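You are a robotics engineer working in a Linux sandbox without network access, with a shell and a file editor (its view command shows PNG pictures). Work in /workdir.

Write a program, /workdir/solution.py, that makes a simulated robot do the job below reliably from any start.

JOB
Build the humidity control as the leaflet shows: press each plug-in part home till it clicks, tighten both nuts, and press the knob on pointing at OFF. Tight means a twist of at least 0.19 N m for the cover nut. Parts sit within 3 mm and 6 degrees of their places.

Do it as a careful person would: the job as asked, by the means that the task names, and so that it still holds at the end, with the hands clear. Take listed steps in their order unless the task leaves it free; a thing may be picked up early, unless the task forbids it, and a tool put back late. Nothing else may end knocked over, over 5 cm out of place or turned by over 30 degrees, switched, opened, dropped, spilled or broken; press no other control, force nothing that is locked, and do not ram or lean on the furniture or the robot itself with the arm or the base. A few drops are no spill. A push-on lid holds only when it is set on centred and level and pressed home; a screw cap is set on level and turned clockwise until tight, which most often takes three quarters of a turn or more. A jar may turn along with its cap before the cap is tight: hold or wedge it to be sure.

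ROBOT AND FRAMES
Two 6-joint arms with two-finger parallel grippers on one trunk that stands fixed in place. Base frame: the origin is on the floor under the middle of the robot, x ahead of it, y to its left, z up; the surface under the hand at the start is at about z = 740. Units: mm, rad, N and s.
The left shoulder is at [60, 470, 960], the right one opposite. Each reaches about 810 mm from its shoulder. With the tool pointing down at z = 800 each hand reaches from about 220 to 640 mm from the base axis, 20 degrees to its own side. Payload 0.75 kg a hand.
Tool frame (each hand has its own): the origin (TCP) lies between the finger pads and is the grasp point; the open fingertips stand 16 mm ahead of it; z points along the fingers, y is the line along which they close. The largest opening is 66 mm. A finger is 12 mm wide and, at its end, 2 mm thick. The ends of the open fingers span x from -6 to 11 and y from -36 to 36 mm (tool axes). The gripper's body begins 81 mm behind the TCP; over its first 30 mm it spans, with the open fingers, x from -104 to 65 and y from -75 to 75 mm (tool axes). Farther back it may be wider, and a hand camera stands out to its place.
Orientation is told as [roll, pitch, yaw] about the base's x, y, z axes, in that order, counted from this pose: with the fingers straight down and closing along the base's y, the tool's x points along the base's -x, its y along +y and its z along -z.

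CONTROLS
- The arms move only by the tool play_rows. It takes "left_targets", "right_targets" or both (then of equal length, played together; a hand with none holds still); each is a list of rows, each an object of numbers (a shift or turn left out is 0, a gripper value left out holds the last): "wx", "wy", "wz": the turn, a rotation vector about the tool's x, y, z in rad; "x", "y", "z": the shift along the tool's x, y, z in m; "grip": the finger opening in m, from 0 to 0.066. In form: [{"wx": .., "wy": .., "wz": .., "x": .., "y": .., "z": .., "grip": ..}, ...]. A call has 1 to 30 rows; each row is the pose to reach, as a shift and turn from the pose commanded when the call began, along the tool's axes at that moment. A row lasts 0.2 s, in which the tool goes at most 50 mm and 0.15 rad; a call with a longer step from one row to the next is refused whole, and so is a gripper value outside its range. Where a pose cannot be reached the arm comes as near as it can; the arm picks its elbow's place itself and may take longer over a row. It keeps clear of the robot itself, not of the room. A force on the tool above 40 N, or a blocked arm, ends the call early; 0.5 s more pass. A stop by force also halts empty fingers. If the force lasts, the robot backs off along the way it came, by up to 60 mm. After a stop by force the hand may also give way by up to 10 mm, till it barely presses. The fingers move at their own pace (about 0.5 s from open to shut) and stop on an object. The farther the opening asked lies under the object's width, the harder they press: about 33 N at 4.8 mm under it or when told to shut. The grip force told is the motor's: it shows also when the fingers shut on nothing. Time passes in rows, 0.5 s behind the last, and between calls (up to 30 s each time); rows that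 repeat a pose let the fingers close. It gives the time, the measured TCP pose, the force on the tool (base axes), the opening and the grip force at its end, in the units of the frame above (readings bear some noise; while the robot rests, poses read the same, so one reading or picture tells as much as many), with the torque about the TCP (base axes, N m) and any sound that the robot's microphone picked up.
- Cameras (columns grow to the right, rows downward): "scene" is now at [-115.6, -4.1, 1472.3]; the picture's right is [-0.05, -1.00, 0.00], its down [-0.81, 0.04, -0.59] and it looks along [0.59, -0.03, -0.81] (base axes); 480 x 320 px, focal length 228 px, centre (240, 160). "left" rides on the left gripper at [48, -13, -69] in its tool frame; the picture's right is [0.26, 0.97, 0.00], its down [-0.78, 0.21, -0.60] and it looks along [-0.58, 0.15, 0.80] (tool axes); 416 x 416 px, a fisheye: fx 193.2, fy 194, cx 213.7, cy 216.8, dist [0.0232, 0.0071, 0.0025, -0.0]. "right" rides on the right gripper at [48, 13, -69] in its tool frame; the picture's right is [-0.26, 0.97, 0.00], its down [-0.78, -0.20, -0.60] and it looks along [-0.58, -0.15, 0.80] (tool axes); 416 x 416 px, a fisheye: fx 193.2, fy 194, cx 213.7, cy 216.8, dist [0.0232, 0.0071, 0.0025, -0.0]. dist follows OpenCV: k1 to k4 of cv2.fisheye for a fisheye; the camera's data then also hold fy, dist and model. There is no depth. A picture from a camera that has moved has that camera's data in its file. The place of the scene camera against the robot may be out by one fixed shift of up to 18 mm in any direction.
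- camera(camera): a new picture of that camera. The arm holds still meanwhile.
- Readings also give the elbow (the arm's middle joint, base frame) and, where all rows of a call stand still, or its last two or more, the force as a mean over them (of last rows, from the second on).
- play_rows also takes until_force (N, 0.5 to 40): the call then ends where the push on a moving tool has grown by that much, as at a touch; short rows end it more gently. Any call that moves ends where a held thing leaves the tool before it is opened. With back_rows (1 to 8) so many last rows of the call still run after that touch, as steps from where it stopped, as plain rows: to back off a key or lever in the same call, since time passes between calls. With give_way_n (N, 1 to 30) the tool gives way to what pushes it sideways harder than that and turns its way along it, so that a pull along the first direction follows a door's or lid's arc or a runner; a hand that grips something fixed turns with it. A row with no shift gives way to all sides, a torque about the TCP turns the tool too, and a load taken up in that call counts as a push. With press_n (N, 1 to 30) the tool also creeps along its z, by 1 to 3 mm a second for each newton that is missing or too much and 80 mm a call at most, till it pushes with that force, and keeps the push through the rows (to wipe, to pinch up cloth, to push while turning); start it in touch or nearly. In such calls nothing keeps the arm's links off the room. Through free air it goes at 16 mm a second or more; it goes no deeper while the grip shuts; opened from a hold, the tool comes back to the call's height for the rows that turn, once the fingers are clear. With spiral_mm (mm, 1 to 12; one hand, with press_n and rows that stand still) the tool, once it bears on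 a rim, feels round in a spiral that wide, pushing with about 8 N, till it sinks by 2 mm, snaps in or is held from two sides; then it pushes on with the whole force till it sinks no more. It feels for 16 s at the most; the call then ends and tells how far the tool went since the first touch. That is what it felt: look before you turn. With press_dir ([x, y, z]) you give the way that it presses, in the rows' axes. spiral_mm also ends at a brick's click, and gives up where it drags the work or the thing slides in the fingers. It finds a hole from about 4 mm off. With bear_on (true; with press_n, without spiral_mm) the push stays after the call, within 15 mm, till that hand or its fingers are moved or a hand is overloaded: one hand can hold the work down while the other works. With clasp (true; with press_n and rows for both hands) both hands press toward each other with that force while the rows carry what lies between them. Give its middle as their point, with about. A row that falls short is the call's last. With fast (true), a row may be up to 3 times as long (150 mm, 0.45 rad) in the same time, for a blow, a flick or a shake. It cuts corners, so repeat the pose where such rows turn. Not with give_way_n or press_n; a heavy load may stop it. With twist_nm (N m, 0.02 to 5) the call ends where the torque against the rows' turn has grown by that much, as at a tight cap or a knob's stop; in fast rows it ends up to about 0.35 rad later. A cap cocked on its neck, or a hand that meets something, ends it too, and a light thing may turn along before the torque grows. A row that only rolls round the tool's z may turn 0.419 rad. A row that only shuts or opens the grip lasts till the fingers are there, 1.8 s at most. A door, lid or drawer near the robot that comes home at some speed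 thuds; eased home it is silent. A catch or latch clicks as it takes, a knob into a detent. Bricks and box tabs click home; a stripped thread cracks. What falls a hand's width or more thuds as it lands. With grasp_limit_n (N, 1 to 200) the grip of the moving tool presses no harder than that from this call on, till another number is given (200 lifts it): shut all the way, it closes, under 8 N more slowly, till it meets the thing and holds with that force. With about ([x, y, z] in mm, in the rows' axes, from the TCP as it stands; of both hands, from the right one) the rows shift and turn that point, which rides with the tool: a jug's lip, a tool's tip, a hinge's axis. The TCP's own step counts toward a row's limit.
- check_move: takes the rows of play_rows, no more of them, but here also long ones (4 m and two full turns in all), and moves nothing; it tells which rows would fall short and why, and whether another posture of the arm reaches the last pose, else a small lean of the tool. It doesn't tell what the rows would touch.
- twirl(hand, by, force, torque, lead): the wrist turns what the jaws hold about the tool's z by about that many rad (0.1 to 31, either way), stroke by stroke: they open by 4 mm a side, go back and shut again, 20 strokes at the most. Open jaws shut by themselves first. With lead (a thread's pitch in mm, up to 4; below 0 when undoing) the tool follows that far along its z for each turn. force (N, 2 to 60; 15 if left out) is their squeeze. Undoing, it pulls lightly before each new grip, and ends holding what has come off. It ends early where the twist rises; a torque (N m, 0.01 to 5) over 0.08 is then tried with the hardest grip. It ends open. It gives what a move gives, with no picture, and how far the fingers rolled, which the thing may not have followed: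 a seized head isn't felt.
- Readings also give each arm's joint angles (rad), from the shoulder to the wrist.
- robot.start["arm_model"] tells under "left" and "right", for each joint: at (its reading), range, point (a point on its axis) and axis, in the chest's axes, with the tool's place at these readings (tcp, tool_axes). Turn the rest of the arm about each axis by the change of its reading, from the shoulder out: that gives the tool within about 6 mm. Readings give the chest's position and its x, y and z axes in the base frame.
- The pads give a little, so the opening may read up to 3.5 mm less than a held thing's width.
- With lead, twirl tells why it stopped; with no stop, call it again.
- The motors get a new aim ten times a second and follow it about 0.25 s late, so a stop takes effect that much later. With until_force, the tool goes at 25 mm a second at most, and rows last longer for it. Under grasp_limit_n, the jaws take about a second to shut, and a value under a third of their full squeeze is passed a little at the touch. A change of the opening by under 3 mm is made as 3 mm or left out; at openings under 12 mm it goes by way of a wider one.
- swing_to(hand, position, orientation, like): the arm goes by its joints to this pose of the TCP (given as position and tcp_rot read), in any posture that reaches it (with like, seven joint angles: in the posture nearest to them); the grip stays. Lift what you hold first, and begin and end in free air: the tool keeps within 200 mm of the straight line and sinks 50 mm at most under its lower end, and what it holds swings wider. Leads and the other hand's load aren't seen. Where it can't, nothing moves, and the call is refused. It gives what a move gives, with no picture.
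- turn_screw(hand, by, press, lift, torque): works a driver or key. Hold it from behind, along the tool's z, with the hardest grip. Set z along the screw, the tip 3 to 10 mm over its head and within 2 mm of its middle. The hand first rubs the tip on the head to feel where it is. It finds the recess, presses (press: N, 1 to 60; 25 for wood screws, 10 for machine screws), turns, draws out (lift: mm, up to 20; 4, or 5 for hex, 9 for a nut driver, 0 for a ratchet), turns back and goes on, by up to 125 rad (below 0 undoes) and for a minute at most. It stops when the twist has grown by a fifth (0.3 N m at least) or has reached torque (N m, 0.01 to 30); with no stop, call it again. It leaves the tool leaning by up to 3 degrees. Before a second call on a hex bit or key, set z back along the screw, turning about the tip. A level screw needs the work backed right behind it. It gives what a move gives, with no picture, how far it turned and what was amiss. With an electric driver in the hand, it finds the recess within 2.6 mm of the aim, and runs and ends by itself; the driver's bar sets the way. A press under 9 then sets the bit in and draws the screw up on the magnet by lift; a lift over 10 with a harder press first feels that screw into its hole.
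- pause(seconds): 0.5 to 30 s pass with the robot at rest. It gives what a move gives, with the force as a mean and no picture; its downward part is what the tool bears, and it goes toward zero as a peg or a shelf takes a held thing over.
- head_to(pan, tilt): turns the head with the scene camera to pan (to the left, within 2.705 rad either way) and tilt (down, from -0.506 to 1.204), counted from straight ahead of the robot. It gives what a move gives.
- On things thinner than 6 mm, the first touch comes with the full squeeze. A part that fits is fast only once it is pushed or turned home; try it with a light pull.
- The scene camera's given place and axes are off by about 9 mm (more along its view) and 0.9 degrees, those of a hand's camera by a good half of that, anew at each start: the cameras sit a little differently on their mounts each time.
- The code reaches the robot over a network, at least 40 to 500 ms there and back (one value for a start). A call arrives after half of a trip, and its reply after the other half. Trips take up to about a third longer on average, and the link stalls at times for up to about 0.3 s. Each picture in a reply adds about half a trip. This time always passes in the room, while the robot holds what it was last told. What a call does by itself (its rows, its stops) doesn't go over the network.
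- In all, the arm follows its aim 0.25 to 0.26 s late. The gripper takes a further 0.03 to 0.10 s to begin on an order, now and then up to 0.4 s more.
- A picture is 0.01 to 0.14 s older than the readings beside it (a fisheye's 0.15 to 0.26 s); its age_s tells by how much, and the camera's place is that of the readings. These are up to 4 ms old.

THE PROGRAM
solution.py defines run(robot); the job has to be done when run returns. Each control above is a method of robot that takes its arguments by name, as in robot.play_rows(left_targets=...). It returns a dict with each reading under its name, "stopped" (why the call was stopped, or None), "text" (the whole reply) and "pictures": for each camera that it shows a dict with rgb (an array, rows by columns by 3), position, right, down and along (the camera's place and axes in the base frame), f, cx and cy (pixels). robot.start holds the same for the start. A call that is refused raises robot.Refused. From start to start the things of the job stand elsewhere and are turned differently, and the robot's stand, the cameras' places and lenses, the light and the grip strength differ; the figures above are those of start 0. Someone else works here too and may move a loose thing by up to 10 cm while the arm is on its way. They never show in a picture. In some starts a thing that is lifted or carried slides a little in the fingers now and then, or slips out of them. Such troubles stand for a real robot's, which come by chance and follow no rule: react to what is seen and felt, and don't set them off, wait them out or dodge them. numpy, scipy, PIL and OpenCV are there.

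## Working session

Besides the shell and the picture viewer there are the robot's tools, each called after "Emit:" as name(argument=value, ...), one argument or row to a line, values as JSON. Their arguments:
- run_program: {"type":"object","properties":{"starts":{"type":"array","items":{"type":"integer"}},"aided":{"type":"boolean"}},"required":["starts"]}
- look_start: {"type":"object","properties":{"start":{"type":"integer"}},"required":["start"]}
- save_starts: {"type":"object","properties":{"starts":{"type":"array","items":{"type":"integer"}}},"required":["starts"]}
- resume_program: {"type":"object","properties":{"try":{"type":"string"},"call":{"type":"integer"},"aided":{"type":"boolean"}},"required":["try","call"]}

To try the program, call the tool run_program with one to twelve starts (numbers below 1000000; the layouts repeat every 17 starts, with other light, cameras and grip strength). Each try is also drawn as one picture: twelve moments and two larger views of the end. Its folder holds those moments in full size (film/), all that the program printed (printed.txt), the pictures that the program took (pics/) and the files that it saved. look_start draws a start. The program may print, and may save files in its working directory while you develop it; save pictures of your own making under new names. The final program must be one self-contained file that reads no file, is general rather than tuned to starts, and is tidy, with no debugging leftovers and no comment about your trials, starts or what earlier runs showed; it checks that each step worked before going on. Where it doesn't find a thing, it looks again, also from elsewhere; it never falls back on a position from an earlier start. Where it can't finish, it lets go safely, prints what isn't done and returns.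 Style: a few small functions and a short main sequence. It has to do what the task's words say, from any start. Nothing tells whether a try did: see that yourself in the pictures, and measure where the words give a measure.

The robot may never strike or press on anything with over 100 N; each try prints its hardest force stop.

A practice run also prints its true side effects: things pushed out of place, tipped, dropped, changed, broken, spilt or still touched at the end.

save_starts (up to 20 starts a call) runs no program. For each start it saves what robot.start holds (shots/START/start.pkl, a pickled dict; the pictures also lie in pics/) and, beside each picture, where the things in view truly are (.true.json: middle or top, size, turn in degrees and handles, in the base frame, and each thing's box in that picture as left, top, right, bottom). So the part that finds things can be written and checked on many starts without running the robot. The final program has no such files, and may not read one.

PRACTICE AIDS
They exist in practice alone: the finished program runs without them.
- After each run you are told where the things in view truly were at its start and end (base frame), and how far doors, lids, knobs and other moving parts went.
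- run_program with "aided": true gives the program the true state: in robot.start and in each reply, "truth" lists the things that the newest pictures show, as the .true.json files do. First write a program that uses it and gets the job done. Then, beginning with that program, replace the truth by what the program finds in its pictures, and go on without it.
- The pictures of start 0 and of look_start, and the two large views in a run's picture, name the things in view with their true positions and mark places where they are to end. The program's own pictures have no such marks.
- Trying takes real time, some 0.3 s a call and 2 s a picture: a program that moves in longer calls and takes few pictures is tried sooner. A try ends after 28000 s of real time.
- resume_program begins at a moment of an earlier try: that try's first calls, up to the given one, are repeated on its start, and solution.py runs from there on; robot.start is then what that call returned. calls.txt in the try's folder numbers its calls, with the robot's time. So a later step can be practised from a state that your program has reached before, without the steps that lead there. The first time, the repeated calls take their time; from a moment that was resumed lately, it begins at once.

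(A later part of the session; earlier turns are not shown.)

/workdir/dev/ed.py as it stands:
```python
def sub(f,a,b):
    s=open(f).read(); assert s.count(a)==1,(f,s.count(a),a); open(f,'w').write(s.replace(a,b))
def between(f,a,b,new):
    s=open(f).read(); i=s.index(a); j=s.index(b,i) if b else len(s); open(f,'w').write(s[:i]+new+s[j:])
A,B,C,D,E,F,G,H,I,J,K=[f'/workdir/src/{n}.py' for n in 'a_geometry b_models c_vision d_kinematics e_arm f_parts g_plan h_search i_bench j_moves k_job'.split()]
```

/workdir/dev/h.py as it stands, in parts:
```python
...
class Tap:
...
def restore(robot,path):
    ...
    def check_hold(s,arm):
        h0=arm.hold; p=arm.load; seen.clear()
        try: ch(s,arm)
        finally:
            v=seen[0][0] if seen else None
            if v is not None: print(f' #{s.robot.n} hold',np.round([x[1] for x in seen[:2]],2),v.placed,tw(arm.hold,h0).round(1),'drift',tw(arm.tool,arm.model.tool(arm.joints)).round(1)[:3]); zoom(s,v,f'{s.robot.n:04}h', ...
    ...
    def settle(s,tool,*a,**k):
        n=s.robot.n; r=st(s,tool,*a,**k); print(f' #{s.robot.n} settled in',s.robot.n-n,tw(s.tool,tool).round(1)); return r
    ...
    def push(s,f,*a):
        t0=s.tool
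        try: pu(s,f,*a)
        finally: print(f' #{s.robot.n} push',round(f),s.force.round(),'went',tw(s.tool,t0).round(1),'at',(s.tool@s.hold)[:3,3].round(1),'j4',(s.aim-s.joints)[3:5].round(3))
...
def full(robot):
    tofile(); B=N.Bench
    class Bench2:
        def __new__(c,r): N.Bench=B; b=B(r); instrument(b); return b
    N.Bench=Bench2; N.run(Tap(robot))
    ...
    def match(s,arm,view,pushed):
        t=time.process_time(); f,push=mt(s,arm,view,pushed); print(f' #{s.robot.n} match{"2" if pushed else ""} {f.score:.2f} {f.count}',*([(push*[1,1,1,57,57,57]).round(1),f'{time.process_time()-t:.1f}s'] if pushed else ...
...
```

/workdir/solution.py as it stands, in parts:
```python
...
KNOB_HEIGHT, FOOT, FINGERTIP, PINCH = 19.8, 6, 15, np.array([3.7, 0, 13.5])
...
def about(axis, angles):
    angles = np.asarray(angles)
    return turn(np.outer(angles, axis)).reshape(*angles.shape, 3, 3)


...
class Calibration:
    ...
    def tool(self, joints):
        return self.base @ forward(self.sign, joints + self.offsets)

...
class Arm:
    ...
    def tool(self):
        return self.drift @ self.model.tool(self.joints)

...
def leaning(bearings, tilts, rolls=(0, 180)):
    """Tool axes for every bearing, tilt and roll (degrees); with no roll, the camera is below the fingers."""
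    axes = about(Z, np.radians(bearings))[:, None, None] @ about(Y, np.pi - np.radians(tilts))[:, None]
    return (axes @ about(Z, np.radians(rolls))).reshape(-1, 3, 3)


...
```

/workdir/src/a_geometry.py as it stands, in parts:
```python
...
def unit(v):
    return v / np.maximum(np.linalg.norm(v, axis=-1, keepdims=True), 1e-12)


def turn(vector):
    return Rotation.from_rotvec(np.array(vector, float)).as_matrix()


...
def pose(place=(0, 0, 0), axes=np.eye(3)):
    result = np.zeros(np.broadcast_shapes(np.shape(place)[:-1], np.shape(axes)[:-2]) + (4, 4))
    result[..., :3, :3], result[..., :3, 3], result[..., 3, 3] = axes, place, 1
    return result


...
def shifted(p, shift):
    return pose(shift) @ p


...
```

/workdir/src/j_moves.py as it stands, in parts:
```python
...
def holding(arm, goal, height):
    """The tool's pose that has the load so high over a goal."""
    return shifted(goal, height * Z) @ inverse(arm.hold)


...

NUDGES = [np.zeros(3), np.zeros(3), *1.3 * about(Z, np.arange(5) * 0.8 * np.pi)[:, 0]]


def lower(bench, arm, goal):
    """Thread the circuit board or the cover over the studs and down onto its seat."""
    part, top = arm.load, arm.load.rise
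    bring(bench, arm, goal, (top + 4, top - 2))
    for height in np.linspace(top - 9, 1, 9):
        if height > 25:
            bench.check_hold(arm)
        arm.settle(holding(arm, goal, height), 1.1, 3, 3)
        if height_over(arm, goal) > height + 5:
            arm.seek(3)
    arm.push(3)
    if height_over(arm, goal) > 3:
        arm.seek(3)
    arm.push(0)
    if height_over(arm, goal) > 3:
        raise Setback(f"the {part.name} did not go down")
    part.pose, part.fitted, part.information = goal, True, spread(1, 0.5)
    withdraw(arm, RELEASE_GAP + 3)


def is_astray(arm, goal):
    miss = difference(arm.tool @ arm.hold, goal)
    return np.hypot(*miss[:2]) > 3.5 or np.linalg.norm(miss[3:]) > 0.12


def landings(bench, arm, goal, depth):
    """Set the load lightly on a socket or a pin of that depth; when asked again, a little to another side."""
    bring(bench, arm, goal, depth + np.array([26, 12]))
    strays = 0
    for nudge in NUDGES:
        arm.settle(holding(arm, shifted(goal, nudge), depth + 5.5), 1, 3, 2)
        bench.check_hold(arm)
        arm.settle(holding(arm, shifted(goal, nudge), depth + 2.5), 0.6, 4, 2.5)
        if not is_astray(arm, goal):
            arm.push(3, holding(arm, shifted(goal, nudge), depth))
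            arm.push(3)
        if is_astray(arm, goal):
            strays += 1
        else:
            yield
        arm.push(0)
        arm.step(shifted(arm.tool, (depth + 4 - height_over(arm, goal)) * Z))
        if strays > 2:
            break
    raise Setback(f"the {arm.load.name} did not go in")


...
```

```bash
cd /workdir && cat src/g_plan.py
```

```text
# ---------------------------------------------------------------- planning where a hand can go

MARGINS = (0, 1, 2, 3.5, 6, 10)
BERTH, WIDE_BERTH = np.array([[np.inf, 6, 2.5, 1, 0.4, 0.1, 0], [np.inf, np.inf, np.inf, np.inf, 3, 0.7, 0]])
TAKE_GAP, RELEASE_GAP, LIFT, SAFE_LEVEL, REGRASP_COST = 9, 5, 32, 105, 5


class Relief:
    """The heights of things seen from above, a cell a millimetre, grown by each of the margins."""
    CORNER, CELLS = np.array([-400, -640]), np.array([800, 1280])

    def __init__(self, things):
        self.heights = np.full(self.CELLS, -500, np.float32)
        solids = [apply(at, corners) for shape, at in things for corners, _ in shape.solids]
        for corners in sorted(solids, key=lambda points: points[:, 2].max()):
            outline = cv2.convexHull(np.int32((corners[:, :2] - self.CORNER)[:, ::-1] * 8))
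            cv2.fillConvexPoly(self.heights, outline, corners[:, 2].max(), shift=3)
        self.trimmed, self.widened = (change(self.heights, np.ones((3, 3))) for change in (cv2.erode, cv2.dilate))
        brushes = [np.uint8(np.hypot(*np.mgrid[-10:11, -10:11]) <= margin) for margin in MARGINS]
        self.layers = np.dstack([cv2.dilate(self.heights, b) + 0.4 * m for b, m in zip(brushes, MARGINS)])

    def cells(self, points):
        return tuple(np.moveaxis(np.clip(np.int32(points[..., :2] - self.CORNER + 0.5), 0, self.CELLS - 1), -1, 0))

    def crowding(self, points, berth=BERTH):
        """A cost for each cloud of points that grows as it nears something, and is infinite if it touches."""
        return berth[(points[..., 2:] > self.layers[self.cells(points)]).all(-2).sum(-1)]

    def headroom(self, part, at):
        """How far a part has to go straight up to be clear of all that is under it or in it."""
        points = apply(at, part.skin)
        heights = self.layers[self.cells(points)][:, -2]
        return np.max(heights + 4 - points[:, 2], where=heights < WALL_HEIGHT, initial=0)

    def free_spots(self):
        """The roomiest place on the kit board in each of several bands across it."""
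        room = cv2.distanceTransform(np.uint8(self.heights < 0.5) & np.uint8(self.heights > -0.5), cv2.DIST_L2, 5)
        x, y = np.mgrid[-135:91:5, -350:351:5].reshape(2, -1)
        room = room[self.cells(np.c_[x, y])]
        best = [np.argmax(room * (np.abs(y - band) <= 50) * (1 + (x < -40))) for band in range(-300, 301, 100)]
        return [(x[i], y[i]) for i in best + [np.argmax(room * (y < 0))]]


class Hand:
    """Points all over a gripper."""

    def __init__(self, camera):
        wedges, knuckles = finger_solids(0)
        fingers = [np.vstack([skin(wedges[k:k + 1], 2.5), skin(knuckles[k::2], 5)]) for k in (0, 1)]
        self.points, self.sides = np.vstack(fingers), np.repeat([-1, 1], [len(points) for points in fingers])
        self.palm, self.bulk = skin(palm_solids(camera), 8), skin(palm_solids(camera), 100)
        outside = np.vstack([self.fingers(66), self.palm])
        self.hull = outside[ConvexHull(outside).vertices]

    def fingers(self, openings):
        return self.points + (np.asarray(openings)[..., None] * self.sides / 2)[..., None] * Y

    def crowding(self, relief, tools, openings):
        """The relief's cost for the hand. The palm has to keep further off, as a stud could pass between its points."""
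        return np.maximum(relief.crowding(apply(tools, self.fingers(openings))),
                          relief.crowding(apply(tools, self.palm), WIDE_BERTH))

    def lowest(self, tools):
        return (tools[..., 2, :3] @ self.hull.T).min(-1) + tools[..., 2, 3]


def tilt(tools):
    return np.degrees(np.arccos(np.clip(-tools[..., 2, 2], -1, 1)))


def leaning(bearings, tilts, rolls=(0, 180)):
    """Tool axes for every bearing, tilt and roll (degrees); with no roll, the camera is below the fingers."""
    axes = about(Z, np.radians(bearings))[:, None, None] @ about(Y, np.pi - np.radians(tilts))[:, None]
    return (axes @ about(Z, np.radians(rolls))).reshape(-1, 3, 3)


def near_body(arm, joints):
    """Whether the hand would meet the beam in front of the robot, or the foot of an arm."""
    x, y, z = apply(forward(arm.sign, joints), arm.hand.bulk).T
    return np.any((x < 174) & (z < 838) | (x < 150) & (z < 960) & (np.abs(y) > 380), 0)


def posture_cost(arm, tools, floor=TABLE_TOP, rise=50):
    """A cost for each tool pose, and the way up from it, that grows near the ends of the joints' ranges."""
    cost = np.full(tools.shape[:-2], np.inf)
    likely = (tilt(tools) < 81) & (arm.hand.lowest(tools) > floor)
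    tools = tools[likely]
    joints = arm.model.joints(tools)
    margin = np.minimum(slack(joints), 3 * slack(arm.model.joints(shifted(tools, rise * Z))))
    near = (margin > 0) & (tools[:, 0, 3] < 0)
    margin[near] *= ~near_body(arm, joints[near])
    weakness = 20 * np.maximum(joints[:, 1] - HIGHEST[1] + 0.13, 0) + 12 * np.maximum(0.85 - joints[:, 2], 0)
    tightness = np.where(margin > 0.012, 0.05 / np.maximum(margin, 0.012), np.inf)
    cost[likely] = tightness + weakness + (tilt(tools) / 55) ** 4
    return cost


def resting_places(part, relief):
    """Poses in which the part could be put down for another grasp, and how unsteady each is."""
    yaws = about(Z, np.radians(np.arange(0, 360, 30 if part.small else 15)))
    spins = about(Z, np.radians(np.arange(0, 360, 60 if part.round else 180)))
    rests = part.rests[:1] if part.round and part.pose[2, 2] > 0.7 else part.rests
    poses, costs = ([pose(STAND_PLACE)], [0]) if part.name == "circuit board" else ([], [])
    for rest, (x, y) in itertools.product(rests, relief.free_spots()):
        extent = np.abs(rest) @ part.size
        axes = yaws[:, None] @ rest @ (spins[:1] if abs(rest[2, 2]) > 0.5 else spins)
        places = part.resting(axes.reshape(-1, 3, 3), x, y, 0)
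        room = relief.crowding(apply(shifted(places, 4.2 * Z), part.skin))
        poses += list(places[room < 0.5])
        costs += list(room[room < 0.5] + 2 * max(extent[2] / extent[:2].min() - 1, 0) ** 2)
    return np.reshape(poses, (-1, 4, 4)), np.array(costs)


def starting_poses(part, held):
    """Poses at which to aim a grasp, with the play in the fingers and the cost of each. The fingers square up
    a part that lies askew, and can take it a little high."""
    skews = (0, -10, 10, -20, 20, -30, 30) if len(part.twins) == 2 and not held else (0,)
    skew, high = np.array(list(itertools.product(skews, (0, 2) if part.small and not held else (0,)))).T
    poses = [twisted(part.pose, np.r_[0, 0, h, 0, 0, np.radians(s)], part.centre) for s, h in zip(skew, high)]
    return np.array(poses), TAKE_GAP + 0.35 * np.abs(skew) - 1.5 * high, 1.5 * (skew / 10) ** 2 + 1.5 * high


def mistrust(part, tools):
    """A cost for each tool pose that is like one that has failed."""
    cost = np.zeros(tools.shape[:-2])
    for miss in part.misses:
        near = np.linalg.norm(tools[..., :3, 3] - miss[:3, 3], axis=-1) < 12
        cost += 3.5 * near * (np.sum(tools[..., :3, :3] * miss[:3, :3], (-2, -1)) > 2.95)
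    return cost


def level_crossing(arm, part, hold, start, end, relief):
    """Joint angles that carry a large part from one pose to another without tipping it; None if there are none."""
    twist, share = difference(end, start), np.linspace(0, 1, 21)[:, None]
    arch, inward = np.sqrt(4 * share * (1 - share)), unit((arm.shoulder - start[:3, 3]) * (1, 1, 0))
    straight = np.linspace(*arm.joints_for(np.array([start, end]) @ inverse(hold)), 21)
    routes = [straight - lift * arch * (0, 1, 0, 0, -0.5, 0) for lift in (0.04, 0.08, 0.12)]
    spins = twist[3:], twist[3:] - 2 * np.pi * unit(twist[3:])
    for spin, bow, rise, lag in itertools.product(spins, (0, 50, 100, 150), (0, 25, 50, 75), (1, 2)):
        places = start[:3, 3] + share ** lag * twist[:3] + arch * (bow * inward + rise * Z)
        routes.append(arm.joints_for(pose(places, turn(share * spin) @ start[:3, :3]) @ inverse(hold)))
    best, least = None, 1000
    for joints in routes:
        loads, steps = arm.drift @ arm.model.tool(joints) @ hold, np.diff(joints, axis=0)
        lean, room = 180 - tilt(loads), np.minimum(slack(joints) + 0.08, 0.3) * ~near_body(arm, joints)
        if np.abs(steps).max() < 0.8 and lean.max() < lean[0] + 15 and room[1:].min() > 0:
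            points = apply(loads[1:], part.skin[::3])
            crowding = 10 * relief.crowding(points) + 0.3 * np.minimum(relief.crowding(points - 20 * Z), 6)
            length = np.linalg.norm(np.diff(loads[:, :3, 3], axis=0), axis=1).sum()
            cost = np.sum(0.2 / room[1:] + crowding) + 5 * np.sum(steps ** 2) + length / 100 + lean.mean() / 2
            best, least = (joints[1:], cost) if cost < least else (best, least)
    return best


def plan(arms, part, relief, goals):
    """The next move on the cheapest way to a goal: arm, grasp, opening, the pose to carry the part to, and
    whether that is a goal; None if there is no way. If an arm holds the part, the way begins with that hold."""
    holder = next((arm for arm in arms if arm.load is part), None)
    ways = np.concatenate([part.grasps, [inverse(holder.hold)]]) if holder else part.grasps
    widths, way_costs = np.r_[part.widths, holder.opening if holder else []], np.r_[part.costs, [0] * bool(holder)]
    if not part.small and not holder:
        own = Relief([(part.shape, np.eye(4))])
        way_costs = way_costs + [arms[0].hand.crowding(own, way, width + TAKE_GAP) for way, width in zip(ways, widths)]
    starts, start_gaps, start_costs = starting_poses(part, holder)
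    places, place_costs = resting_places(part, relief)
    states = np.concatenate([starts, goals, places])
    first_goal, first_place = len(starts), len(starts) + len(goals)
    gaps = np.r_[start_gaps, [RELEASE_GAP] * len(goals), [TAKE_GAP] * len(places)]
    costs = np.empty((len(states), len(arms), len(ways)), np.float32)
    for i, state in enumerate(states):
        tools, floor = state @ ways, TABLE_TOP if i < first_place else 0.5
        rise = 35 if i < first_goal else part.rise if i < first_place else 45
        costs[i] = [posture_cost(arm, tools, floor, rise) + way_costs + mistrust(part, tools) for arm in arms]
        if i < first_goal:
            costs[i] += start_costs[i] + (tools[:, 2, 1] / 0.5) ** 4
    checked = np.zeros(len(states), bool)
    if holder:
        costs[0], checked[0] = np.inf, True
        costs[0, arms.index(holder), -1] = 0
        costs[1:, 1 - arms.index(holder), -1] = np.inf
    while route := cheapest_route(costs.reshape(len(states), -1), first_goal, first_place, place_costs + REGRASP_COST):
        fresh = next((state for state, _ in route if not checked[state]), None)
        if fresh is None:
            (start, action), (end, _) = route[:2]
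            side, way = divmod(action, len(ways))
            rises = [max(relief.headroom(part, states[start]), 0 if holder else LIFT),
                     part.rise + 4 if end < first_place else 25]
            over = shifted(states[[start, end]], np.outer(rises, Z))
            if part.small or level_crossing(arms[side], part, inverse(ways[way]), *over, relief) is not None:
                grasp = inverse(part.pose) @ states[start] @ ways[way]
                return arms[side], grasp, widths[way] + gaps[start], states[end], end < first_place
            costs[end, side, way] = np.inf
            continue
        for arm, row in zip(arms, costs[fresh]):
            open_to = np.flatnonzero(np.isfinite(row))
            for some in np.array_split(open_to, 1 + len(open_to) // 40):
                row[some] += arm.hand.crowding(relief, states[fresh] @ ways[some], widths[some] + gaps[fresh])
        checked[fresh] = True


def cheapest_route(costs, first_goal, first_place, place_costs):
    """(state, grasp) pairs from a start to a goal, where costs[state, grasp] is paid at both ends of each move."""
    to_go = np.full((5, len(costs)), np.inf)
    to_go[:, first_goal:first_place] = 0
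    holding = [(costs + to_go[0, :, None]).min(0)]
    for stops in range(1, len(to_go)):
        to_go[stops, first_place:] = (costs[first_place:] + holding[-1]).min(1) + place_costs
        holding.append((costs + to_go[stops, :, None]).min(0))
    state = (costs[:first_goal] + holding[-1]).min(1).argmin()
    if not np.isfinite(costs[state] + holding[-1]).any():
        return None
    route = []
    for stops in reversed(range(len(to_go))):
        route.append((state, (costs[state] + holding[stops]).argmin()))
        state = (costs[:, route[-1][1]] + to_go[stops]).argmin()
        if state < first_place:
            return route + [(state, None)]
```

```bash
cd /workdir && cat > dev/x30.py <<'E'
"instrumented, up to the sensor"
from x25 import *
def run(robot):
    ps=N.persist
    def persist(b,part,move): return False if part.name=='first relay' and move is not N.make_reachable else ps(b,part,move)
    N.persist=persist
    full(robot)
E
printf "import sys; sys.path.insert(0,'/workdir/dev')\nfrom x30 import run\n" > solution.py
```

```text
(no output)
```

Emit:
run_program(
  starts=[510,512,520],
  aided=true,
)

```text
start 510: the program ran to its end; ended at 1078 s after 646 calls; force stops 2, the hardest at 42 N; side effects: none; picture: runs/056_start510/film.png
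truly, at the start (base frame, mm): circuit board middle [540.0, 295.0, 796.0], turned -90.0 degrees; control cover middle [599.0, -290.0, 781.0], turned 6.0 degrees; plug-in relay middle [330.0, 274.0, 763.0], turned 74.0 degrees; plug-in relay middle [403.0, 250.0, 763.0], turned 20.0 degrees; purple fuse middle [375.0, 185.0, 764.0], turned -90.0 degrees; red fuse middle [416.0, 403.0, 756.0], turned 2.0 degrees; humidity sensor middle [392.0, -7.0, 759.0], turned -146.0 degrees; green terminal plug middle [320.0, -180.0, 758.0], turned -120.0 degrees; orange terminal plug middle [340.0, -30.0, 758.0], turned 19.0 degrees; blue terminal plug middle [409.0, -249.0, 758.0], turned -117.0 degrees; grey terminal plug middle [404.0, -98.0, 758.0], turned 60.0 degrees; cover nut middle [424.0, -318.0, 758.0], turned 8.0 degrees; cover nut middle [276.0, -300.0, 746.0], turned 165.0 degrees; control knob middle [358.0, 70.0, 762.0], turned -96.0 degrees; control kit board middle [470.0, 40.0, 750.0], turned -90.0 degrees; control case middle [515.0, 40.0, 787.0], turned -90.0 degrees
truly, at the end (base frame, mm): circuit board middle [516.0, 38.0, 800.0], turned -90.0 degrees; control cover middle [601.0, -292.0, 781.0], turned 6.0 degrees; plug-in relay middle [331.0, 273.0, 763.0], turned 73.0 degrees; plug-in relay middle [404.0, 249.0, 763.0], turned 20.0 degrees; purple fuse middle [515.0, 99.0, 780.0], turned 88.0 degrees; red fuse middle [515.0, 69.0, 780.0], turned 90.0 degrees; humidity sensor middle [512.0, -9.0, 784.0], turned 90.0 degrees; green terminal plug middle [321.0, -181.0, 758.0], turned -120.0 degrees; orange terminal plug middle [341.0, -30.0, 758.0], turned 19.0 degrees; blue terminal plug middle [410.0, -250.0, 758.0], turned -118.0 degrees;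 grey terminal plug middle [405.0, -99.0, 758.0], turned 60.0 degrees; cover nut middle [425.0, -319.0, 758.0], turned 8.0 degrees; cover nut middle [276.0, -300.0, 746.0], turned 165.0 degrees; control knob middle [359.0, 69.0, 762.0], turned -96.0 degrees

start 512: the program ran to its end; ended at 552 s after 312 calls; force stops 0; side effects: none; picture: runs/056_start512/film.png
truly, at the start (base frame, mm): circuit board middle [590.0, 195.0, 796.0], turned -90.0 degrees; control cover middle [557.0, -296.0, 783.0], turned -90.0 degrees; plug-in relay middle [486.0, 129.0, 763.0], turned 50.0 degrees; plug-in relay middle [501.0, 251.0, 763.0], turned -92.0 degrees; purple fuse middle [429.0, 51.0, 756.0], turned -180.0 degrees; red fuse middle [373.0, 207.0, 756.0], turned -33.0 degrees; humidity sensor middle [449.0, -3.0, 759.0], turned -45.0 degrees; green terminal plug middle [389.0, -237.0, 758.0], turned -90.0 degrees; orange terminal plug middle [369.0, -93.0, 758.0], turned -172.0 degrees; blue terminal plug middle [412.0, -354.0, 758.0], turned -23.0 degrees; grey terminal plug middle [377.0, -129.0, 758.0], turned -5.0 degrees; cover nut middle [455.0, -406.0, 758.0], turned -113.0 degrees; cover nut middle [405.0, -385.0, 758.0], turned -90.0 degrees; control knob middle [425.0, -60.0, 762.0], turned -20.0 degrees; control kit board middle [520.0, -60.0, 750.0], turned -90.0 degrees; control case middle [565.0, -60.0, 787.0], turned -90.0 degrees
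truly, at the end (base frame, mm): circuit board middle [564.0, -59.0, 800.0], turned -90.0 degrees; control cover middle [557.0, -296.0, 783.0], turned -90.0 degrees; plug-in relay middle [486.0, 129.0, 763.0], turned 50.0 degrees; plug-in relay middle [501.0, 251.0, 763.0], turned -92.0 degrees; purple fuse middle [563.0, 1.0, 780.0], turned 89.0 degrees; red fuse middle [562.0, -30.0, 780.0], turned 90.0 degrees; humidity sensor middle [560.0, -107.0, 784.0], turned 90.0 degrees; green terminal plug middle [389.0, -237.0, 758.0], turned -90.0 degrees; orange terminal plug middle [370.0, -93.0, 758.0], turned -171.0 degrees; blue terminal plug middle [412.0, -354.0, 758.0], turned -23.0 degrees; grey terminal plug middle [377.0, -129.0, 758.0], turned -5.0 degrees; cover nut middle [405.0, -385.0, 758.0], turned -90.0 degrees; control knob middle [425.0, -60.0, 762.0], turned -20.0 degrees

start 520: the program ran to its end; ended at 593 s after 332 calls; force stops 0; side effects: none; picture: runs/056_start520/film.png
truly, at the start (base frame, mm): circuit board middle [540.0, 245.0, 796.0], turned -90.0 degrees; control cover middle [529.0, -389.0, 783.0], turned 91.0 degrees; plug-in relay middle [430.0, 358.0, 763.0], turned 36.0 degrees; plug-in relay middle [413.0, 227.0, 763.0], turned 86.0 degrees; purple fuse middle [416.0, 58.0, 756.0], turned -54.0 degrees; red fuse middle [295.0, 255.0, 744.0], turned -45.0 degrees; humidity sensor middle [422.0, 105.0, 759.0], turned 57.0 degrees; green terminal plug middle [325.0, -207.0, 758.0], turned 57.0 degrees; orange terminal plug middle [335.0, -64.0, 758.0], turned -67.0 degrees; blue terminal plug middle [375.0, -270.0, 765.0], turned -90.0 degrees; grey terminal plug middle [375.0, -150.0, 765.0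], turned -90.0 degrees; cover nut middle [415.0, -335.0, 758.0], turned -90.0 degrees; cover nut middle [300.0, -399.0, 747.0], turned -43.0 degrees; control knob middle [387.0, -3.0, 762.0], turned 75.0 degrees; control kit board middle [470.0, -10.0, 750.0], turned -90.0 degrees; control case middle [515.0, -10.0, 787.0], turned -90.0 degrees
truly, at the end (base frame, mm): circuit board middle [516.0, -9.0, 800.0], turned -90.0 degrees; control cover middle [529.0, -389.0, 783.0], turned 91.0 degrees; plug-in relay middle [430.0, 358.0, 763.0], turned 35.0 degrees; plug-in relay middle [413.0, 227.0, 763.0], turned 86.0 degrees; purple fuse middle [514.0, 51.0, 780.0], turned 90.0 degrees; red fuse middle [514.0, 21.0, 780.0], turned 89.0 degrees; humidity sensor middle [512.0, -57.0, 784.0], turned 91.0 degrees; green terminal plug middle [326.0, -207.0, 758.0], turned 57.0 degrees; orange terminal plug middle [335.0, -64.0, 758.0], turned -67.0 degrees; blue terminal plug middle [375.0, -270.0, 765.0], turned -90.0 degrees; grey terminal plug middle [375.0, -150.0, 765.0], turned -90.0 degrees; cover nut middle [415.0, -335.0, 758.0], turned -90.0 degrees; cover nut middle [300.0, -399.0, 747.0], turned -43.0 degrees; control knob middle [387.0, -3.0, 762.0], turned 75.0 degrees
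```

```bash
cd /workdir && cp bak/solution_054.py solution.py; grep -E "PLAN|true-est|: |snap|FOLLOW|push 9|limit" runs/056_start510/log.txt | grep -v "^#[0-9]* FOUND" | sed -E 's/ +/ /g; s/\. / /g; s/\.\]/]/g; s/\[ /[/g; s/ \]/]/g; s/ j4 .*//' | cut -c1-150 | sed -n 8,120p
```

```text
#46 PLAN blue plug right [-61 -289 7] tilts 45.0 45.0 pinch [-2 0 16] [-0 1 0] cam up -0.7 o 37 sl 0.23 True
#46 PLAN grey plug right [-66 -138 6] tilts 30.0 60.0 pinch [-0 -0 16] [-0 1 -0] cam up -0.9 o 37 sl 0.3 True
#46 PLAN left nut right [-194 -340 -5] tilts 50.0 40.0 pinch [-0 0 6] [-0.5 -0.9 -0] cam up 0.6 o 31 sl 0.15 [-40 -153 12]
#46 PLAN right nut right [-46 -358 7] tilts 20.0 20.0 pinch [0 0 8] [1 0.3 0] cam up -0.3 o 34 sl 0.37 True
#46 PLAN knob left [-112 30 10] tilts 20.0 20.0 pinch [0 0 11] [-0.3 -1 0] cam up 0.3 o 40 sl 0.36 True
#46 PLAN circuit board left [70 255 43] tilts 20.0 20.0 pinch [0 0 7] [0.9 0.5 -0] cam up -0.3 o 31 sl 0.27 True
#58 PLAN circuit board left held tilts 19.0 20.0 pinch [-1 1 5] [0.9 0.5 -0] cam up -0.3 o 30 sl 0.27 True
circuit board: done
#102 PLAN red fuse left [-54 363 4] tilts 35.0 55.0 pinch [-2 -0 14] [-0 1 -0] cam up -0.8 o 31 sl 0.37 True
 #113 true-est [-1.8 -0.1 1] tilt 90 90 yaw 2.0 -178
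#113 PLAN red fuse left held tilts 35.0 55.0 pinch [-1 0 14] [-0 1 -0] cam up -0.8 o 30 sl 0.36 True
 #117 true-est [-3.1 -0.2 -2.1] tilt 1 1 yaw 91.0 -89
 #127 true-est [-3.3 -0.4 1.6] tilt 1 2 yaw 90.0 -90
 #132 push 9 [-3 3 16] went [0.2 -0.1 -0.2 -0 0 -0] at [42.2 28.6 21.2]
 #138 true-est [-3.2 -0.5 2.1] tilt 2 1 yaw 90.0 -89
 #144 push 9 [-3 2 16] went [0.3 -0.3 -0.1 0 0 -0.1] at [43 30.1 20.4]
 #150 true-est [-3.2 -0.3 2.2] tilt 0 1 yaw 90.0 -90
 #155 push 9 [-3 4 14] went [0.2 -0.1 -0.1 -0.2 0.1 0.2] at [44.3 30.4 20.1]
 #161 true-est [-4.3 -1 2.2] tilt 1 0 yaw 90.0 -89
 #170 push 9 [-3 2 15] went [0.2 -0.1 -0.2 0 0 -0.1] at [41.9 27.5 20.3]
 #178 true-est [-3.8 0.5 1.8] tilt 1 1 yaw 90.0 -90
 #185 push 9 [-4 4 16] went [0.1 -0 -0.2 -0.1 0.1 0] at [42.9 30 20.5]
 #195 true-est [-4.9 0.4 0.6] tilt 1 0 yaw 90.0 -90
 #206 true-est [-5 -0.1 2.1] tilt 1 1 yaw 90.0 -89
 #210 push 9 [-4 3 16] went [0.5 -0.3 -0.2 0.1 0.1 -0.2] at [40.3 30.7 13.9]
 #213 row 4 (left hand): the force on the tool passed its limit at 42 N (the readings are from after the stop) {} [-9.61, 9.36, 38.56]
red fuse: the red fuse did not go in
 #221 true-est [-4.1 0.1 2.4] tilt 2 2 yaw 89.0 -91
#221 PLAN red fuse left held tilts 54.0 56.0 pinch [-2 -0 14] [-0 1 0] cam up -0.8 o 30 sl 0.36 True
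 #225 true-est [-3.9 -0 0.2] tilt 1 1 yaw 90.0 -90
 #231 true-est [-4.9 0.7 1.2] tilt 0 0 yaw 90.0 -90
 #238 push 9 [-2 2 15] went [0.2 -0.1 -0.2 -0.1 0.1 -0] at [42.3 28.2 20.4]
 #245 true-est [-4.5 -1 2.3] tilt 0 0 yaw 89.0 -90
 #252 push 9 [-2 2 15] went [0.3 -0.2 -0.2 -0 0.1 -0.1] at [42.8 29.7 20.1]
 #258 true-est [-4.5 -0.1 2.1] tilt 1 1 yaw 90.0 -90
 #265 push 9 [-4 4 15] went [0.2 -0.1 -0.2 -0.2 0.1 -0] at [43.5 29.2 20]
 #272 true-est [-5.3 0.5 1.5] tilt 0 0 yaw 90.0 -90
 #279 push 9 [-3 2 16] went [0.2 -0.2 -0.2 0 0 -0.2] at [41.8 27.8 21]
 #288 true-est [-5.1 -0.4 1.3] tilt 0 1 yaw 89.0 -90
 #294 push 9 [-2 2 15] went [0.2 -0.1 -0.2 -0 0.1 -0.1] at [42.9 29.4 20.4]
 #303 true-est [-5.1 -1 1.9] tilt 0 1 yaw 89.0 -90
 #312 push 9 [-4 3 16] went [0.4 -0.2 -0.2 0.1 0.1 -0.2] at [42.8 27.7 20.3]
 #321 true-est [-6.1 -0.5 0.9] tilt 0 0 yaw 90.0 -90
 #328 push 9 [-2 2 14] went [0.2 0 -0.2 -0.1 0.1 0] at [40.3 30.2 14.9]
red fuse: the red fuse did not go in
 #338 true-est [-4.7 -0 2.3] tilt 1 1 yaw 89.0 -91
#338 PLAN red fuse left held tilts 55.0 56.0 pinch [-3 -0 13] [0 1 0] cam up -0.8 o 30 sl 0.36 True
 #342 true-est [-5.1 -1.2 -0.1] tilt 0 0 yaw 90.0 -90
 #348 true-est [-4.7 -0.2 1.5] tilt 0 3 yaw 90.0 -90
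 #355 push 9 [-2 2 15] went [0.1 -0.2 -0.2 0.1 0 -0.2] at [42.8 30.6 20.7]
 #362 true-est [-5.2 -0.8 1.6] tilt 2 1 yaw 90.0 -90
 #369 push 9 [-1 -1 10] went [-1.7 0.3 -5.8 0.1 0.8 -0.2] at [39.5 30 14.2]
 #379 true-est [-5 -1.1 1.5] tilt 2 0 yaw 89.0 -90
 #384 push 9 [-3 3 16] went [0.3 -0.2 -0.2 0 0.1 -0.2] at [45.1 28.8 20.9]
 #391 true-est [-5.9 0.9 1.6] tilt 2 1 yaw 89.0 -90
 #402 true-est [-5.3 -0 1.2] tilt 1 1 yaw 89.0 -90
 #409 push 9 [-3 2 16] went [0.1 -0.2 -0.2 0 0.1 -0.1] at [42.8 29 20.7]
 #418 true-est [-5.3 -0.2 1.6] tilt 1 0 yaw 90.0 -90
 #425 push 9 [-2 2 15] went [0.3 -0.1 -0.2 -0 0 -0] at [43.9 27.5 20.5]
 #428 row 5 (left hand): the force on the tool passed its limit at 41 N (the readings are from after the stop) {} [-9.21, 8.61, 37.91]
 #434 true-est [-5.6 0.6 2] tilt 1 0 yaw 90.0 -90
 #441 push 9 [-1 -0 12] went [-1.4 0.4 -5.4 -0.2 0.5 0] at [39.9 30.9 14.3]
red fuse: the red fuse did not go in
 #451 true-est [-4.6 0.3 1.9] tilt 1 2 yaw 89.0 -91
#451 PLAN red fuse left held tilts 54.0 34.0 pinch [-3 -0 12] [0 1 0] cam up 0.6 o 30 sl 0.57 [-45 283 4]
 #455 true-est [-1.7 1.1 0.2] tilt 89 92 yaw 179.0 -1
 #459 true-est [-0.7 1.3 3.7] tilt 87 89 yaw -180.0 0
#467 PLAN red fuse left [-42 296 5] tilts 45.0 45.0 pinch [-3 -0 14] [-0 -1 0] cam up 0.7 o 31 sl 0.39 True
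 #480 true-est [-1.9 3.1 0.6] tilt 90 90 yaw -179.0 1
#480 PLAN red fuse left held tilts 45.0 44.0 pinch [-1 0 15] [-0 -1 -0] cam up 0.7 o 30 sl 0.39 True
 #484 true-est [-1.3 0.7 0.2] tilt 0 1 yaw 89.0 -91
 #489 true-est [-0.1 0.5 1.8] tilt 1 0 yaw 91.0 -89
 #494 push 9 [1 0 10] went [-0.3 0.3 -1.9 0.1 0.2 0.1] at [42.3 31 17.9]
 #495 {'heard': 'snap'} [2.04, -1.69, 19.26]
red fuse: done
#500 PLAN purple fuse left [-95 145 12] tilts 10.0 10.0 pinch [0 0 14] [1 -0 0] cam up 0.2 o 18 sl 0.3 True
 #516 true-est [-1.1 1.8 3.5] tilt 0 1 yaw -90.0 -89
#516 PLAN purple fuse left held tilts 10.0 9.0 pinch [-0 1 14] [1 -0 -0] cam up 0.2 o 17 sl 0.3 True
 #521 true-est [1 -0.7 2.9] tilt 2 1 yaw 89.0 90
 #525 true-est [-0.3 0.4 3.3] tilt 1 1 yaw 89.0 90
 #532 push 9 [4 -2 16] went [0.1 0.2 -1 -0.2 -0.1 0.1] at [43.5 60 17.5]
 #534 {'heard': 'snap'} [4.8, -4.28, 27.24]
purple fuse: done
#539 PLAN sensor left [-78 -47 7] tilts 50.0 41.0 pinch [0 1 22] [0 -1 0.2] cam up 0.6 o 38 sl 0.28 True
 #552 true-est [3.4 -0.7 0.3] tilt 89 89 yaw -131.0 45
#552 PLAN sensor left held tilts 49.0 40.0 pinch [2 -1 25] [-0 -1 -0] cam up 0.6 o 34 sl 0.17 True
 #557 true-est [0.3 -0.4 -3.3] tilt 5 0 yaw 90.0 -90
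 #567 true-est [0.9 -1 -2.1] tilt 4 1 yaw 90.0 -90
 #573 push 9 [-3 4 13] went [0.4 -0.4 -0.3 -0.3 -0.1 0.4] at [42.2 -50.2 22.1]
 #581 true-est [1.5 -1 -1.3] tilt 5 2 yaw 90.0 -90
 #586 push 9 [1 -1 13] went [0 -0.3 -0.3 0.2 -0.3 -0.4] at [41.9 -49.1 22.8]
 #596 true-est [0.3 0.3 -0.6] tilt 2 1 yaw 90.0 -90
 #603 push 9 [-2 3 15] went [0.2 -0.1 -0.3 -0.2 -0.2 0.2] at [41.7 -49 21.3]
 #613 true-est [0.3 -0.4 -0.8] tilt 2 1 yaw 90.0 -90
 #620 push 9 [-3 4 14] went [0.4 -0.8 -0.2 0.7 -0.2 -0.8] at [40 -51.2 21.8]
 #630 true-est [-0.4 0.1 -1.1] tilt 3 0 yaw 90.0 -90
 #637 push 9 [-0 -1 13] went [-0 -0.2 -0.6 0 -0.3 -0] at [42.3 -47.2 17.5]
 #639 {'heard': 'snap'} [3.88, -6.5, 26.26]
sensor: done
Not done: first relay, second relay, green plug, orange plug, blue plug, grey plug, cover, left nut, right nut, knob
```

```bash
cd /workdir && cat > /tmp/an2.py <<'E'
import glob,re,sys,numpy as np
rows=[]
def nums(s): return [float(x) for x in re.findall(r'-?\d+\.?\d*',s)]
for f in sorted(sum((glob.glob(f'/workdir/runs/{p}_start*/log.txt') for p in sys.argv[1:]),[])):
    st=f.split('/')[3]; cur=None
    if '048_start369' in f or '048_start352' in f: continue
    for l in open(f):
        m=re.match(r'#(\d+) PLAN (.*?) (left|right) held tilts (\S+) (\S+) pinch (\[.*?\]) (\[.*?\]) cam up (\S+) .* True',l)
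        if m:
            cur=dict(st=st,n=m[1],p=m[2],tilt=float(m[5]),up=float(m[8]),ax=nums(m[7]),err=[],land=0,ok=False); rows.append(cur); continue
        if 'PLAN' in l: cur=None
        if cur is None: continue
        m=re.search(r'true-est (\[.*?\])',l)
        if m: cur['err'].append(nums(m[1]))
        if ' push 9 ' in l: cur['land']+=1
        if 'snap' in l: cur['ok']=True
rows=[r for r in rows if r['land'] and len(r['err'])>1 and r['p'] not in('knob',)]
for r in rows:
    r['el']=np.degrees(np.arcsin(np.clip(0.883*np.cos(np.radians(r['tilt']))+0.469*r['up'],-1,1))); r['e']=np.mean(r['err'][1:],0)
for lo,hi in ((-90,12),(12,22),(22,35),(35,50),(50,65),(65,91)):
    R=[r for r in rows if lo<=r['el']<hi]
    if R: print(lo,hi,'n',len(R),'ok',sum(r['ok'] for r in R),'first',sum(r['ok'] and r['land']==1 for r in R),'landings %.1f'%np.mean([r['land'] for r in R]),'err',np.mean([r['e'] for r in R],0).round(1),'sd',np.std([r['e'] for r in R],0).round(1))
for r in sorted(rows,key=lambda r:r['el']):
    if r['el']<25 or r['land']>2: print(r['st'],r['n'],r['p'],round(r['el']),r['tilt'],r['ax'],r['land'],r['ok'],r['e'].round(1))
E
python /tmp/an2.py 048 056 053
```

```text
-90 12 n 45 ok 40 first 24 landings 2.1 err [-1.   0.   0.6] sd [1.3 0.5 0.6]
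12 22 n 11 ok 11 first 9 landings 1.2 err [-0.3 -0.   0.6] sd [0.6 0.6 0.6]
22 35 n 1 ok 1 first 1 landings 1.0 err [ 0.2 -0.3 -0.2] sd [0. 0. 0.]
35 50 n 3 ok 3 first 3 landings 1.0 err [-0.2 -0.   1.4] sd [0.3 0.3 0.5]
50 65 n 1 ok 1 first 1 landings 1.0 err [0.2 0.8 1.5] sd [0. 0. 0.]
65 91 n 49 ok 47 first 29 landings 2.1 err [ 0.2 -0.   1.1] sd [0.8 0.5 1.1]
048_start346 293 sensor -4 66.0 [-0.0, 1.0, 0.0] 1 True [-0.6 -0.4  0.2]
048_start373 150 purple fuse -3 65.0 [0.0, 1.0, -0.0] 1 True [-0.2 -0.5  1. ]
048_start370 774 grey plug -1 63.0 [0.0, 1.0, 0.1] 3 True [-1.9 -0.3  0.9]
048_start346 214 purple fuse 0 62.0 [0.0, 1.0, -0.0] 4 True [-0.3  0.3  1.2]
048_start362 496 first relay 0 62.0 [-0.0, 1.0, -0.0] 4 True [-0.2  0.9  0.8]
056_start512 224 purple fuse 0 62.0 [-0.0, 1.0, 0.0] 1 True [-0.7 -0.1  0.3]
048_start341 573 grey plug 0 61.0 [0.0, 1.0, -0.0] 1 True [-0.8 -1.2  0. ]
048_start357 552 grey plug 0 61.0 [0.0, 1.0, 0.0] 1 True [-1.3 -0.3  0.8]
048_start366 227 sensor 0 61.0 [-0.0, 1.0, -0.0] 2 True [-0.6 -0.   1. ]
053_start369 583 grey plug 0 61.0 [0.0, 1.0, -0.0] 1 True [-1.6 -0.3  0.3]
048_start345 353 first relay 1 60.0 [0.0, 1.0, 0.0] 1 True [ 0.7 -0.1  1.7]
048_start345 563 blue plug 1 60.0 [0.0, 1.0, -0.0] 1 True [-0.7  0.6  0.6]
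048_start362 371 first relay 1 60.0 [-0.0, 1.0, -0.0] 7 False [ 0.4  1.1 -0.4]
048_start362 805 blue plug 1 60.0 [0.0, 1.0, 0.0] 1 True [-1.3  0.1  0.6]
048_start368 462 first relay 2 59.0 [-0.1, 1.0, -0.0] 4 True [-1.   0.7 -1. ]
048_start370 121 red fuse 5 58.0 [-0.0, 1.0, 0.0] 1 True [-0.5  0.4  0.3]
056_start512 159 red fuse 5 58.0 [0.0, 1.0, -0.0] 3 True [-2.3 -0.   0.6]
056_start510 221 red fuse 7 56.0 [-0.0, 1.0, 0.0] 7 False [-5.  -0.2  1.7]
056_start510 338 red fuse 7 56.0 [0.0, 1.0, 0.0] 6 False [-5.2 -0.1  1.6]
056_start512 263 sensor 7 56.0 [-0.0, 1.0, -0.0] 3 True [-2.6 -0.4  0.8]
048_start357 112 red fuse 8 55.0 [-0.0, 1.0, -0.0] 2 True [-0.6  0.6  0.8]
048_start358 540 blue plug 8 55.0 [-0.0, 1.0, -0.0] 2 True [-1.4  0.2  0.6]
048_start358 587 grey plug 8 55.0 [0.0, 1.0, 0.0] 1 True [-0.7 -0.6  0.7]
056_start510 113 red fuse 8 55.0 [-0.0, 1.0, -0.0] 6 False [-4.  -0.2  1.9]
048_start345 222 purple fuse 8 54.0 [-0.0, 1.0, -0.0] 1 True [-0.2  0.8 -0.1]
048_start357 480 orange plug 8 54.0 [-0.0, 1.0, 0.0] 1 True [-1.   0.5  0.4]
048_start366 117 red fuse 8 54.0 [-0.0, 1.0, 0.0] 1 True [-1.2 -0.4 -0.3]
048_start346 183 red fuse 9 53.0 [-0.0, 1.0, 0.0] 1 True [-1.5 -0.7  0.4]
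056_start520 168 purple fuse 9 53.0 [-0.0, 1.0, -0.0] 1 True [-1.2  0.7  0.6]
048_start362 252 sensor 10 51.0 [0.0, 1.0, 0.0] 1 True [ 0.2 -0.8  0.9]
048_start366 180 purple fuse 10 51.0 [-0.0, 1.0, 0.0] 2 True [0.2 0.4 0.6]
048_start341 438 green plug 11 50.0 [0.0, 1.0, -0.0] 2 True [-0.8  0.1  0.9]
048_start341 539 blue plug 11 50.0 [0.0, 1.0, 0.0] 1 True [-1.2  0.2  0.2]
048_start345 158 red fuse 11 50.0 [-0.0, 1.0, 0.0] 3 True [-1.7  0.2  0.8]
048_start345 286 sensor 11 50.0 [0.0, 1.0, 0.0] 1 True [ 1.3 -0.8  0.5]
048_start358 469 green plug 11 50.0 [0.0, 1.0, -0.0] 1 True [ 0.7 -0.5  0.4]
048_start368 198 red fuse 11 50.0 [-0.0, 1.0, 0.0] 2 True [-1.3 -0.6  0. ]
048_start368 276 purple fuse 11 50.0 [-0.0, 1.0, -0.0] 2 True [-0.  -0.1  1.2]
048_start368 840 grey plug 11 50.0 [-0.0, 1.0, -0.0] 3 True [-2.4  0.1 -0.9]
048_start370 193 sensor 11 50.0 [0.0, 1.0, 0.0] 1 True [-0.2  0.4  0.4]
048_start370 265 second relay 11 50.0 [1.0, -0.0, 0.0] 1 False [0.1 0.1 0.6]
048_start373 665 blue plug 11 50.0 [-0.0, 1.0, -0.0] 4 True [-0.2  0.2  0.6]
048_start362 147 red fuse 12 49.0 [0.0, 1.0, -0.0] 1 True [-1.8  0.   0.4]
048_start362 183 purple fuse 12 49.0 [0.0, 1.0, 0.0] 1 True [0.4 0.7 0.4]
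048_start373 544 green plug 12 49.0 [0.0, 1.0, 0.0] 1 True [-1.1  0.   0.6]
048_start373 116 red fuse 15 48.0 [-0.0, 1.0, 0.0] 1 True [-1.2 -0.2  1. ]
048_start373 628 orange plug 15 48.0 [0.0, 1.0, -0.0] 1 True [ 0.4 -1.   0.6]
048_start346 331 first relay 17 46.0 [0.0, 1.0, -0.0] 1 True [-0.2 -0.4  0.5]
048_start366 592 grey plug 17 46.0 [0.0, 1.0, -0.0] 2 True [-1.6  0.5 -0.5]
048_start370 157 purple fuse 17 46.0 [-0.0, 1.0, -0.0] 1 True [-0.5 -0.5  0.8]
048_start341 491 orange plug 17 45.0 [-0.0, 1.0, -0.0] 2 True [-0.4  0.4 -0.2]
048_start345 524 orange plug 17 45.0 [1.0, 0.0, 0.0] 1 True [0.7 0.4 1. ]
048_start357 515 blue plug 17 45.0 [0.0, 1.0, -0.0] 1 True [ 0.4 -0.7  0.3]
048_start362 765 orange plug 17 45.0 [-1.0, -0.0, -0.0] 1 True [-0.2 -0.2  1.6]
048_start370 653 orange plug 17 45.0 [-0.0, 1.0, -0.0] 1 True [-0.4  0.8  0.4]
048_start366 503 blue plug 18 44.0 [0.0, 1.0, -0.0] 1 True [-0.6  0.5  0.6]
048_start358 506 orange plug 23 40.0 [0.0, 1.0, -0.0] 1 True [ 0.2 -0.3 -0.2]
048_start368 680 orange plug 67 52.0 [-0.0, -1.0, 0.0] 3 True [-0.2  0.1  1.4]
048_start370 509 orange plug 67 52.0 [0.0, -1.0, 0.1] 7 False [-0.6  0.4  3.1]
048_start358 163 purple fuse 69 51.0 [0.0, -1.0, 0.0] 5 True [-0.3  0.   1.9]
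056_start520 238 sensor 71 50.0 [0.0, -1.0, 0.0] 6 True [0.1 0.1 0.9]
048_start368 775 blue plug 72 45.0 [0.0, -1.0, 0.0] 3 True [-1.  -0.4  0.4]
048_start370 690 blue plug 72 45.0 [0.0, -1.0, -0.0] 4 True [0.2 0.2 2.2]
056_start510 552 sensor 73 40.0 [-0.0, -1.0, -0.0] 5 True [ 0.5 -0.4 -1.2]
048_start357 162 purple fuse 74 10.0 [1.0, 0.0, 0.1] 6 True [ 1.2 -0.5  4.8]
048_start373 186 sensor 77 43.0 [0.0, -1.0, 0.0] 7 False [ 0.6 -0.   0.4]
048_start373 384 first relay 78 38.0 [-1.0, -0.0, -0.0] 5 True [-0.8 -0.8  1.9]
048_start362 615 second relay 90 35.0 [-0.0, -1.0, 0.0] 4 True [-0.  -0.   1.1]
```

```bash
cd /workdir/dev && cat > /tmp/e2.py <<'E'
from ed import *
sub(J,'''NUDGES = [np.zeros(3), np.zeros(3), *1.3 * about(Z, np.arange(5) * 0.8 * np.pi)[:, 0]]


def lower(''','''def lower(''')
sub(J,'''def landings(bench, arm, goal, depth):''','''def nudges(arm):
    """Small level shifts to try in turn. They reach further along the camera's sight, which tells depth poorly."""
    sight = arm.tool[:3, :3] @ unit(PINCH - arm.model.mount[:3, 3]) * (1, 1, 0)
    ring = np.vstack([np.zeros((2, 3)), 1.3 * about(Z, np.arange(5) * 0.8 * np.pi)[:, 0]])
    return ring + np.outer(0.8 * sight @ sight + 0.6 * ring @ sight, sight)


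def landings(bench, arm, goal, depth):''')
between(J,'''    for nudge in NUDGES:''','''        else:
            yield''','''    for aim in shifted(goal, nudges(arm)):
        arm.settle(holding(arm, aim, depth + 5.5), 1, 3, 2)
        bench.check_hold(arm)
        arm.settle(holding(arm, aim, depth + 2.5), 0.6, 4, 2.5)
        if not is_astray(arm, aim):
            arm.push(3, holding(arm, aim, depth))
            arm.push(3)
        if is_astray(arm, aim):
            strays += 1
''')
E
PYTHONPATH=. python /tmp/e2.py && grep -n -A8 "^def shifted" ../src/a_geometry.py && sed -n '/^def is_astray/,/^def press(/p' ../src/j_moves.py && python - <<'E'
from h import *
b,_=restore(type('R',(),dict(start=None,Refused=Exception))(),'056_start510/ck_ready.pkl')
class A: pass
for tl,roll in ((55,0),(45,180),(10,0)):
    a=A(); a.model=b.arms[0].model; a.tool=pose((0,0,0),leaning([0],[tl],[roll])[0])
    print(tl,roll,nudges(a)[:,:2].T.round(1), shifted(np.eye(4),nudges(a)).shape)
E
cd ..; printf "import sys; sys.path.insert(0,'/workdir/dev')\nfrom x30 import run\n" > solution.py
```

```text
49:def shifted(p, shift):
50-    return pose(shift) @ p
51-
52-
53-def twisted(p, twist, pivot=None):
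54-    """The pose turned by twist[3:] about the pivot (its own origin if none) and shifted by twist[:3]."""
55-    pivot = p[:3, 3] if pivot is None else pivot
56-    axes = turn(twist[3:])
57-    return pose(pivot - axes @ pivot + twist[:3], axes) @ p
def is_astray(arm, goal):
    miss = difference(arm.tool @ arm.hold, goal)
    return np.hypot(*miss[:2]) > 3.5 or np.linalg.norm(miss[3:]) > 0.12


def nudges(arm):
    """Small level shifts to try in turn. They reach further along the camera's sight, which tells depth poorly."""
    sight = arm.tool[:3, :3] @ unit(PINCH - arm.model.mount[:3, 3]) * (1, 1, 0)
    ring = np.vstack([np.zeros((2, 3)), 1.3 * about(Z, np.arange(5) * 0.8 * np.pi)[:, 0]])
    return ring + np.outer(0.8 * sight @ sight + 0.6 * ring @ sight, sight)


def landings(bench, arm, goal, depth):
    """Set the load lightly on a socket or a pin of that depth; when asked again, a little to another side."""
    bring(bench, arm, goal, depth + np.array([26, 12]))
    strays = 0
    for aim in shifted(goal, nudges(arm)):
        arm.settle(holding(arm, aim, depth + 5.5), 1, 3, 2)
        bench.check_hold(arm)
        arm.settle(holding(arm, aim, depth + 2.5), 0.6, 4, 2.5)
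        if not is_astray(arm, aim):
            arm.push(3, holding(arm, aim, depth))
            arm.push(3)
        if is_astray(arm, aim):
            strays += 1
        else:
            yield
        arm.push(0)
        arm.step(shifted(arm.tool, (depth + 4 - height_over(arm, goal)) * Z))
        if strays > 2:
            break
    raise Setback(f"the {arm.load.name} did not go in")


def press(arm, rim=np.inf):
55 0 [[ 0.8  0.8  2.8 -0.9  1.5  1.3 -0.8]
 [ 0.1  0.1  0.2 -0.8  1.4 -1.1  0.8]] (7, 4, 4)
45 180 [[ 0.   0.   1.4 -1.1  0.4  0.5 -1.1]
 [-0.  -0.  -0.  -0.8  1.2 -1.3  0.8]] (7, 4, 4)
10 0 [[ 0.2  0.2  1.8 -1.1  0.8  0.7 -1.1]
 [ 0.   0.   0.1 -0.8  1.3 -1.2  0.8]] (7, 4, 4)
```

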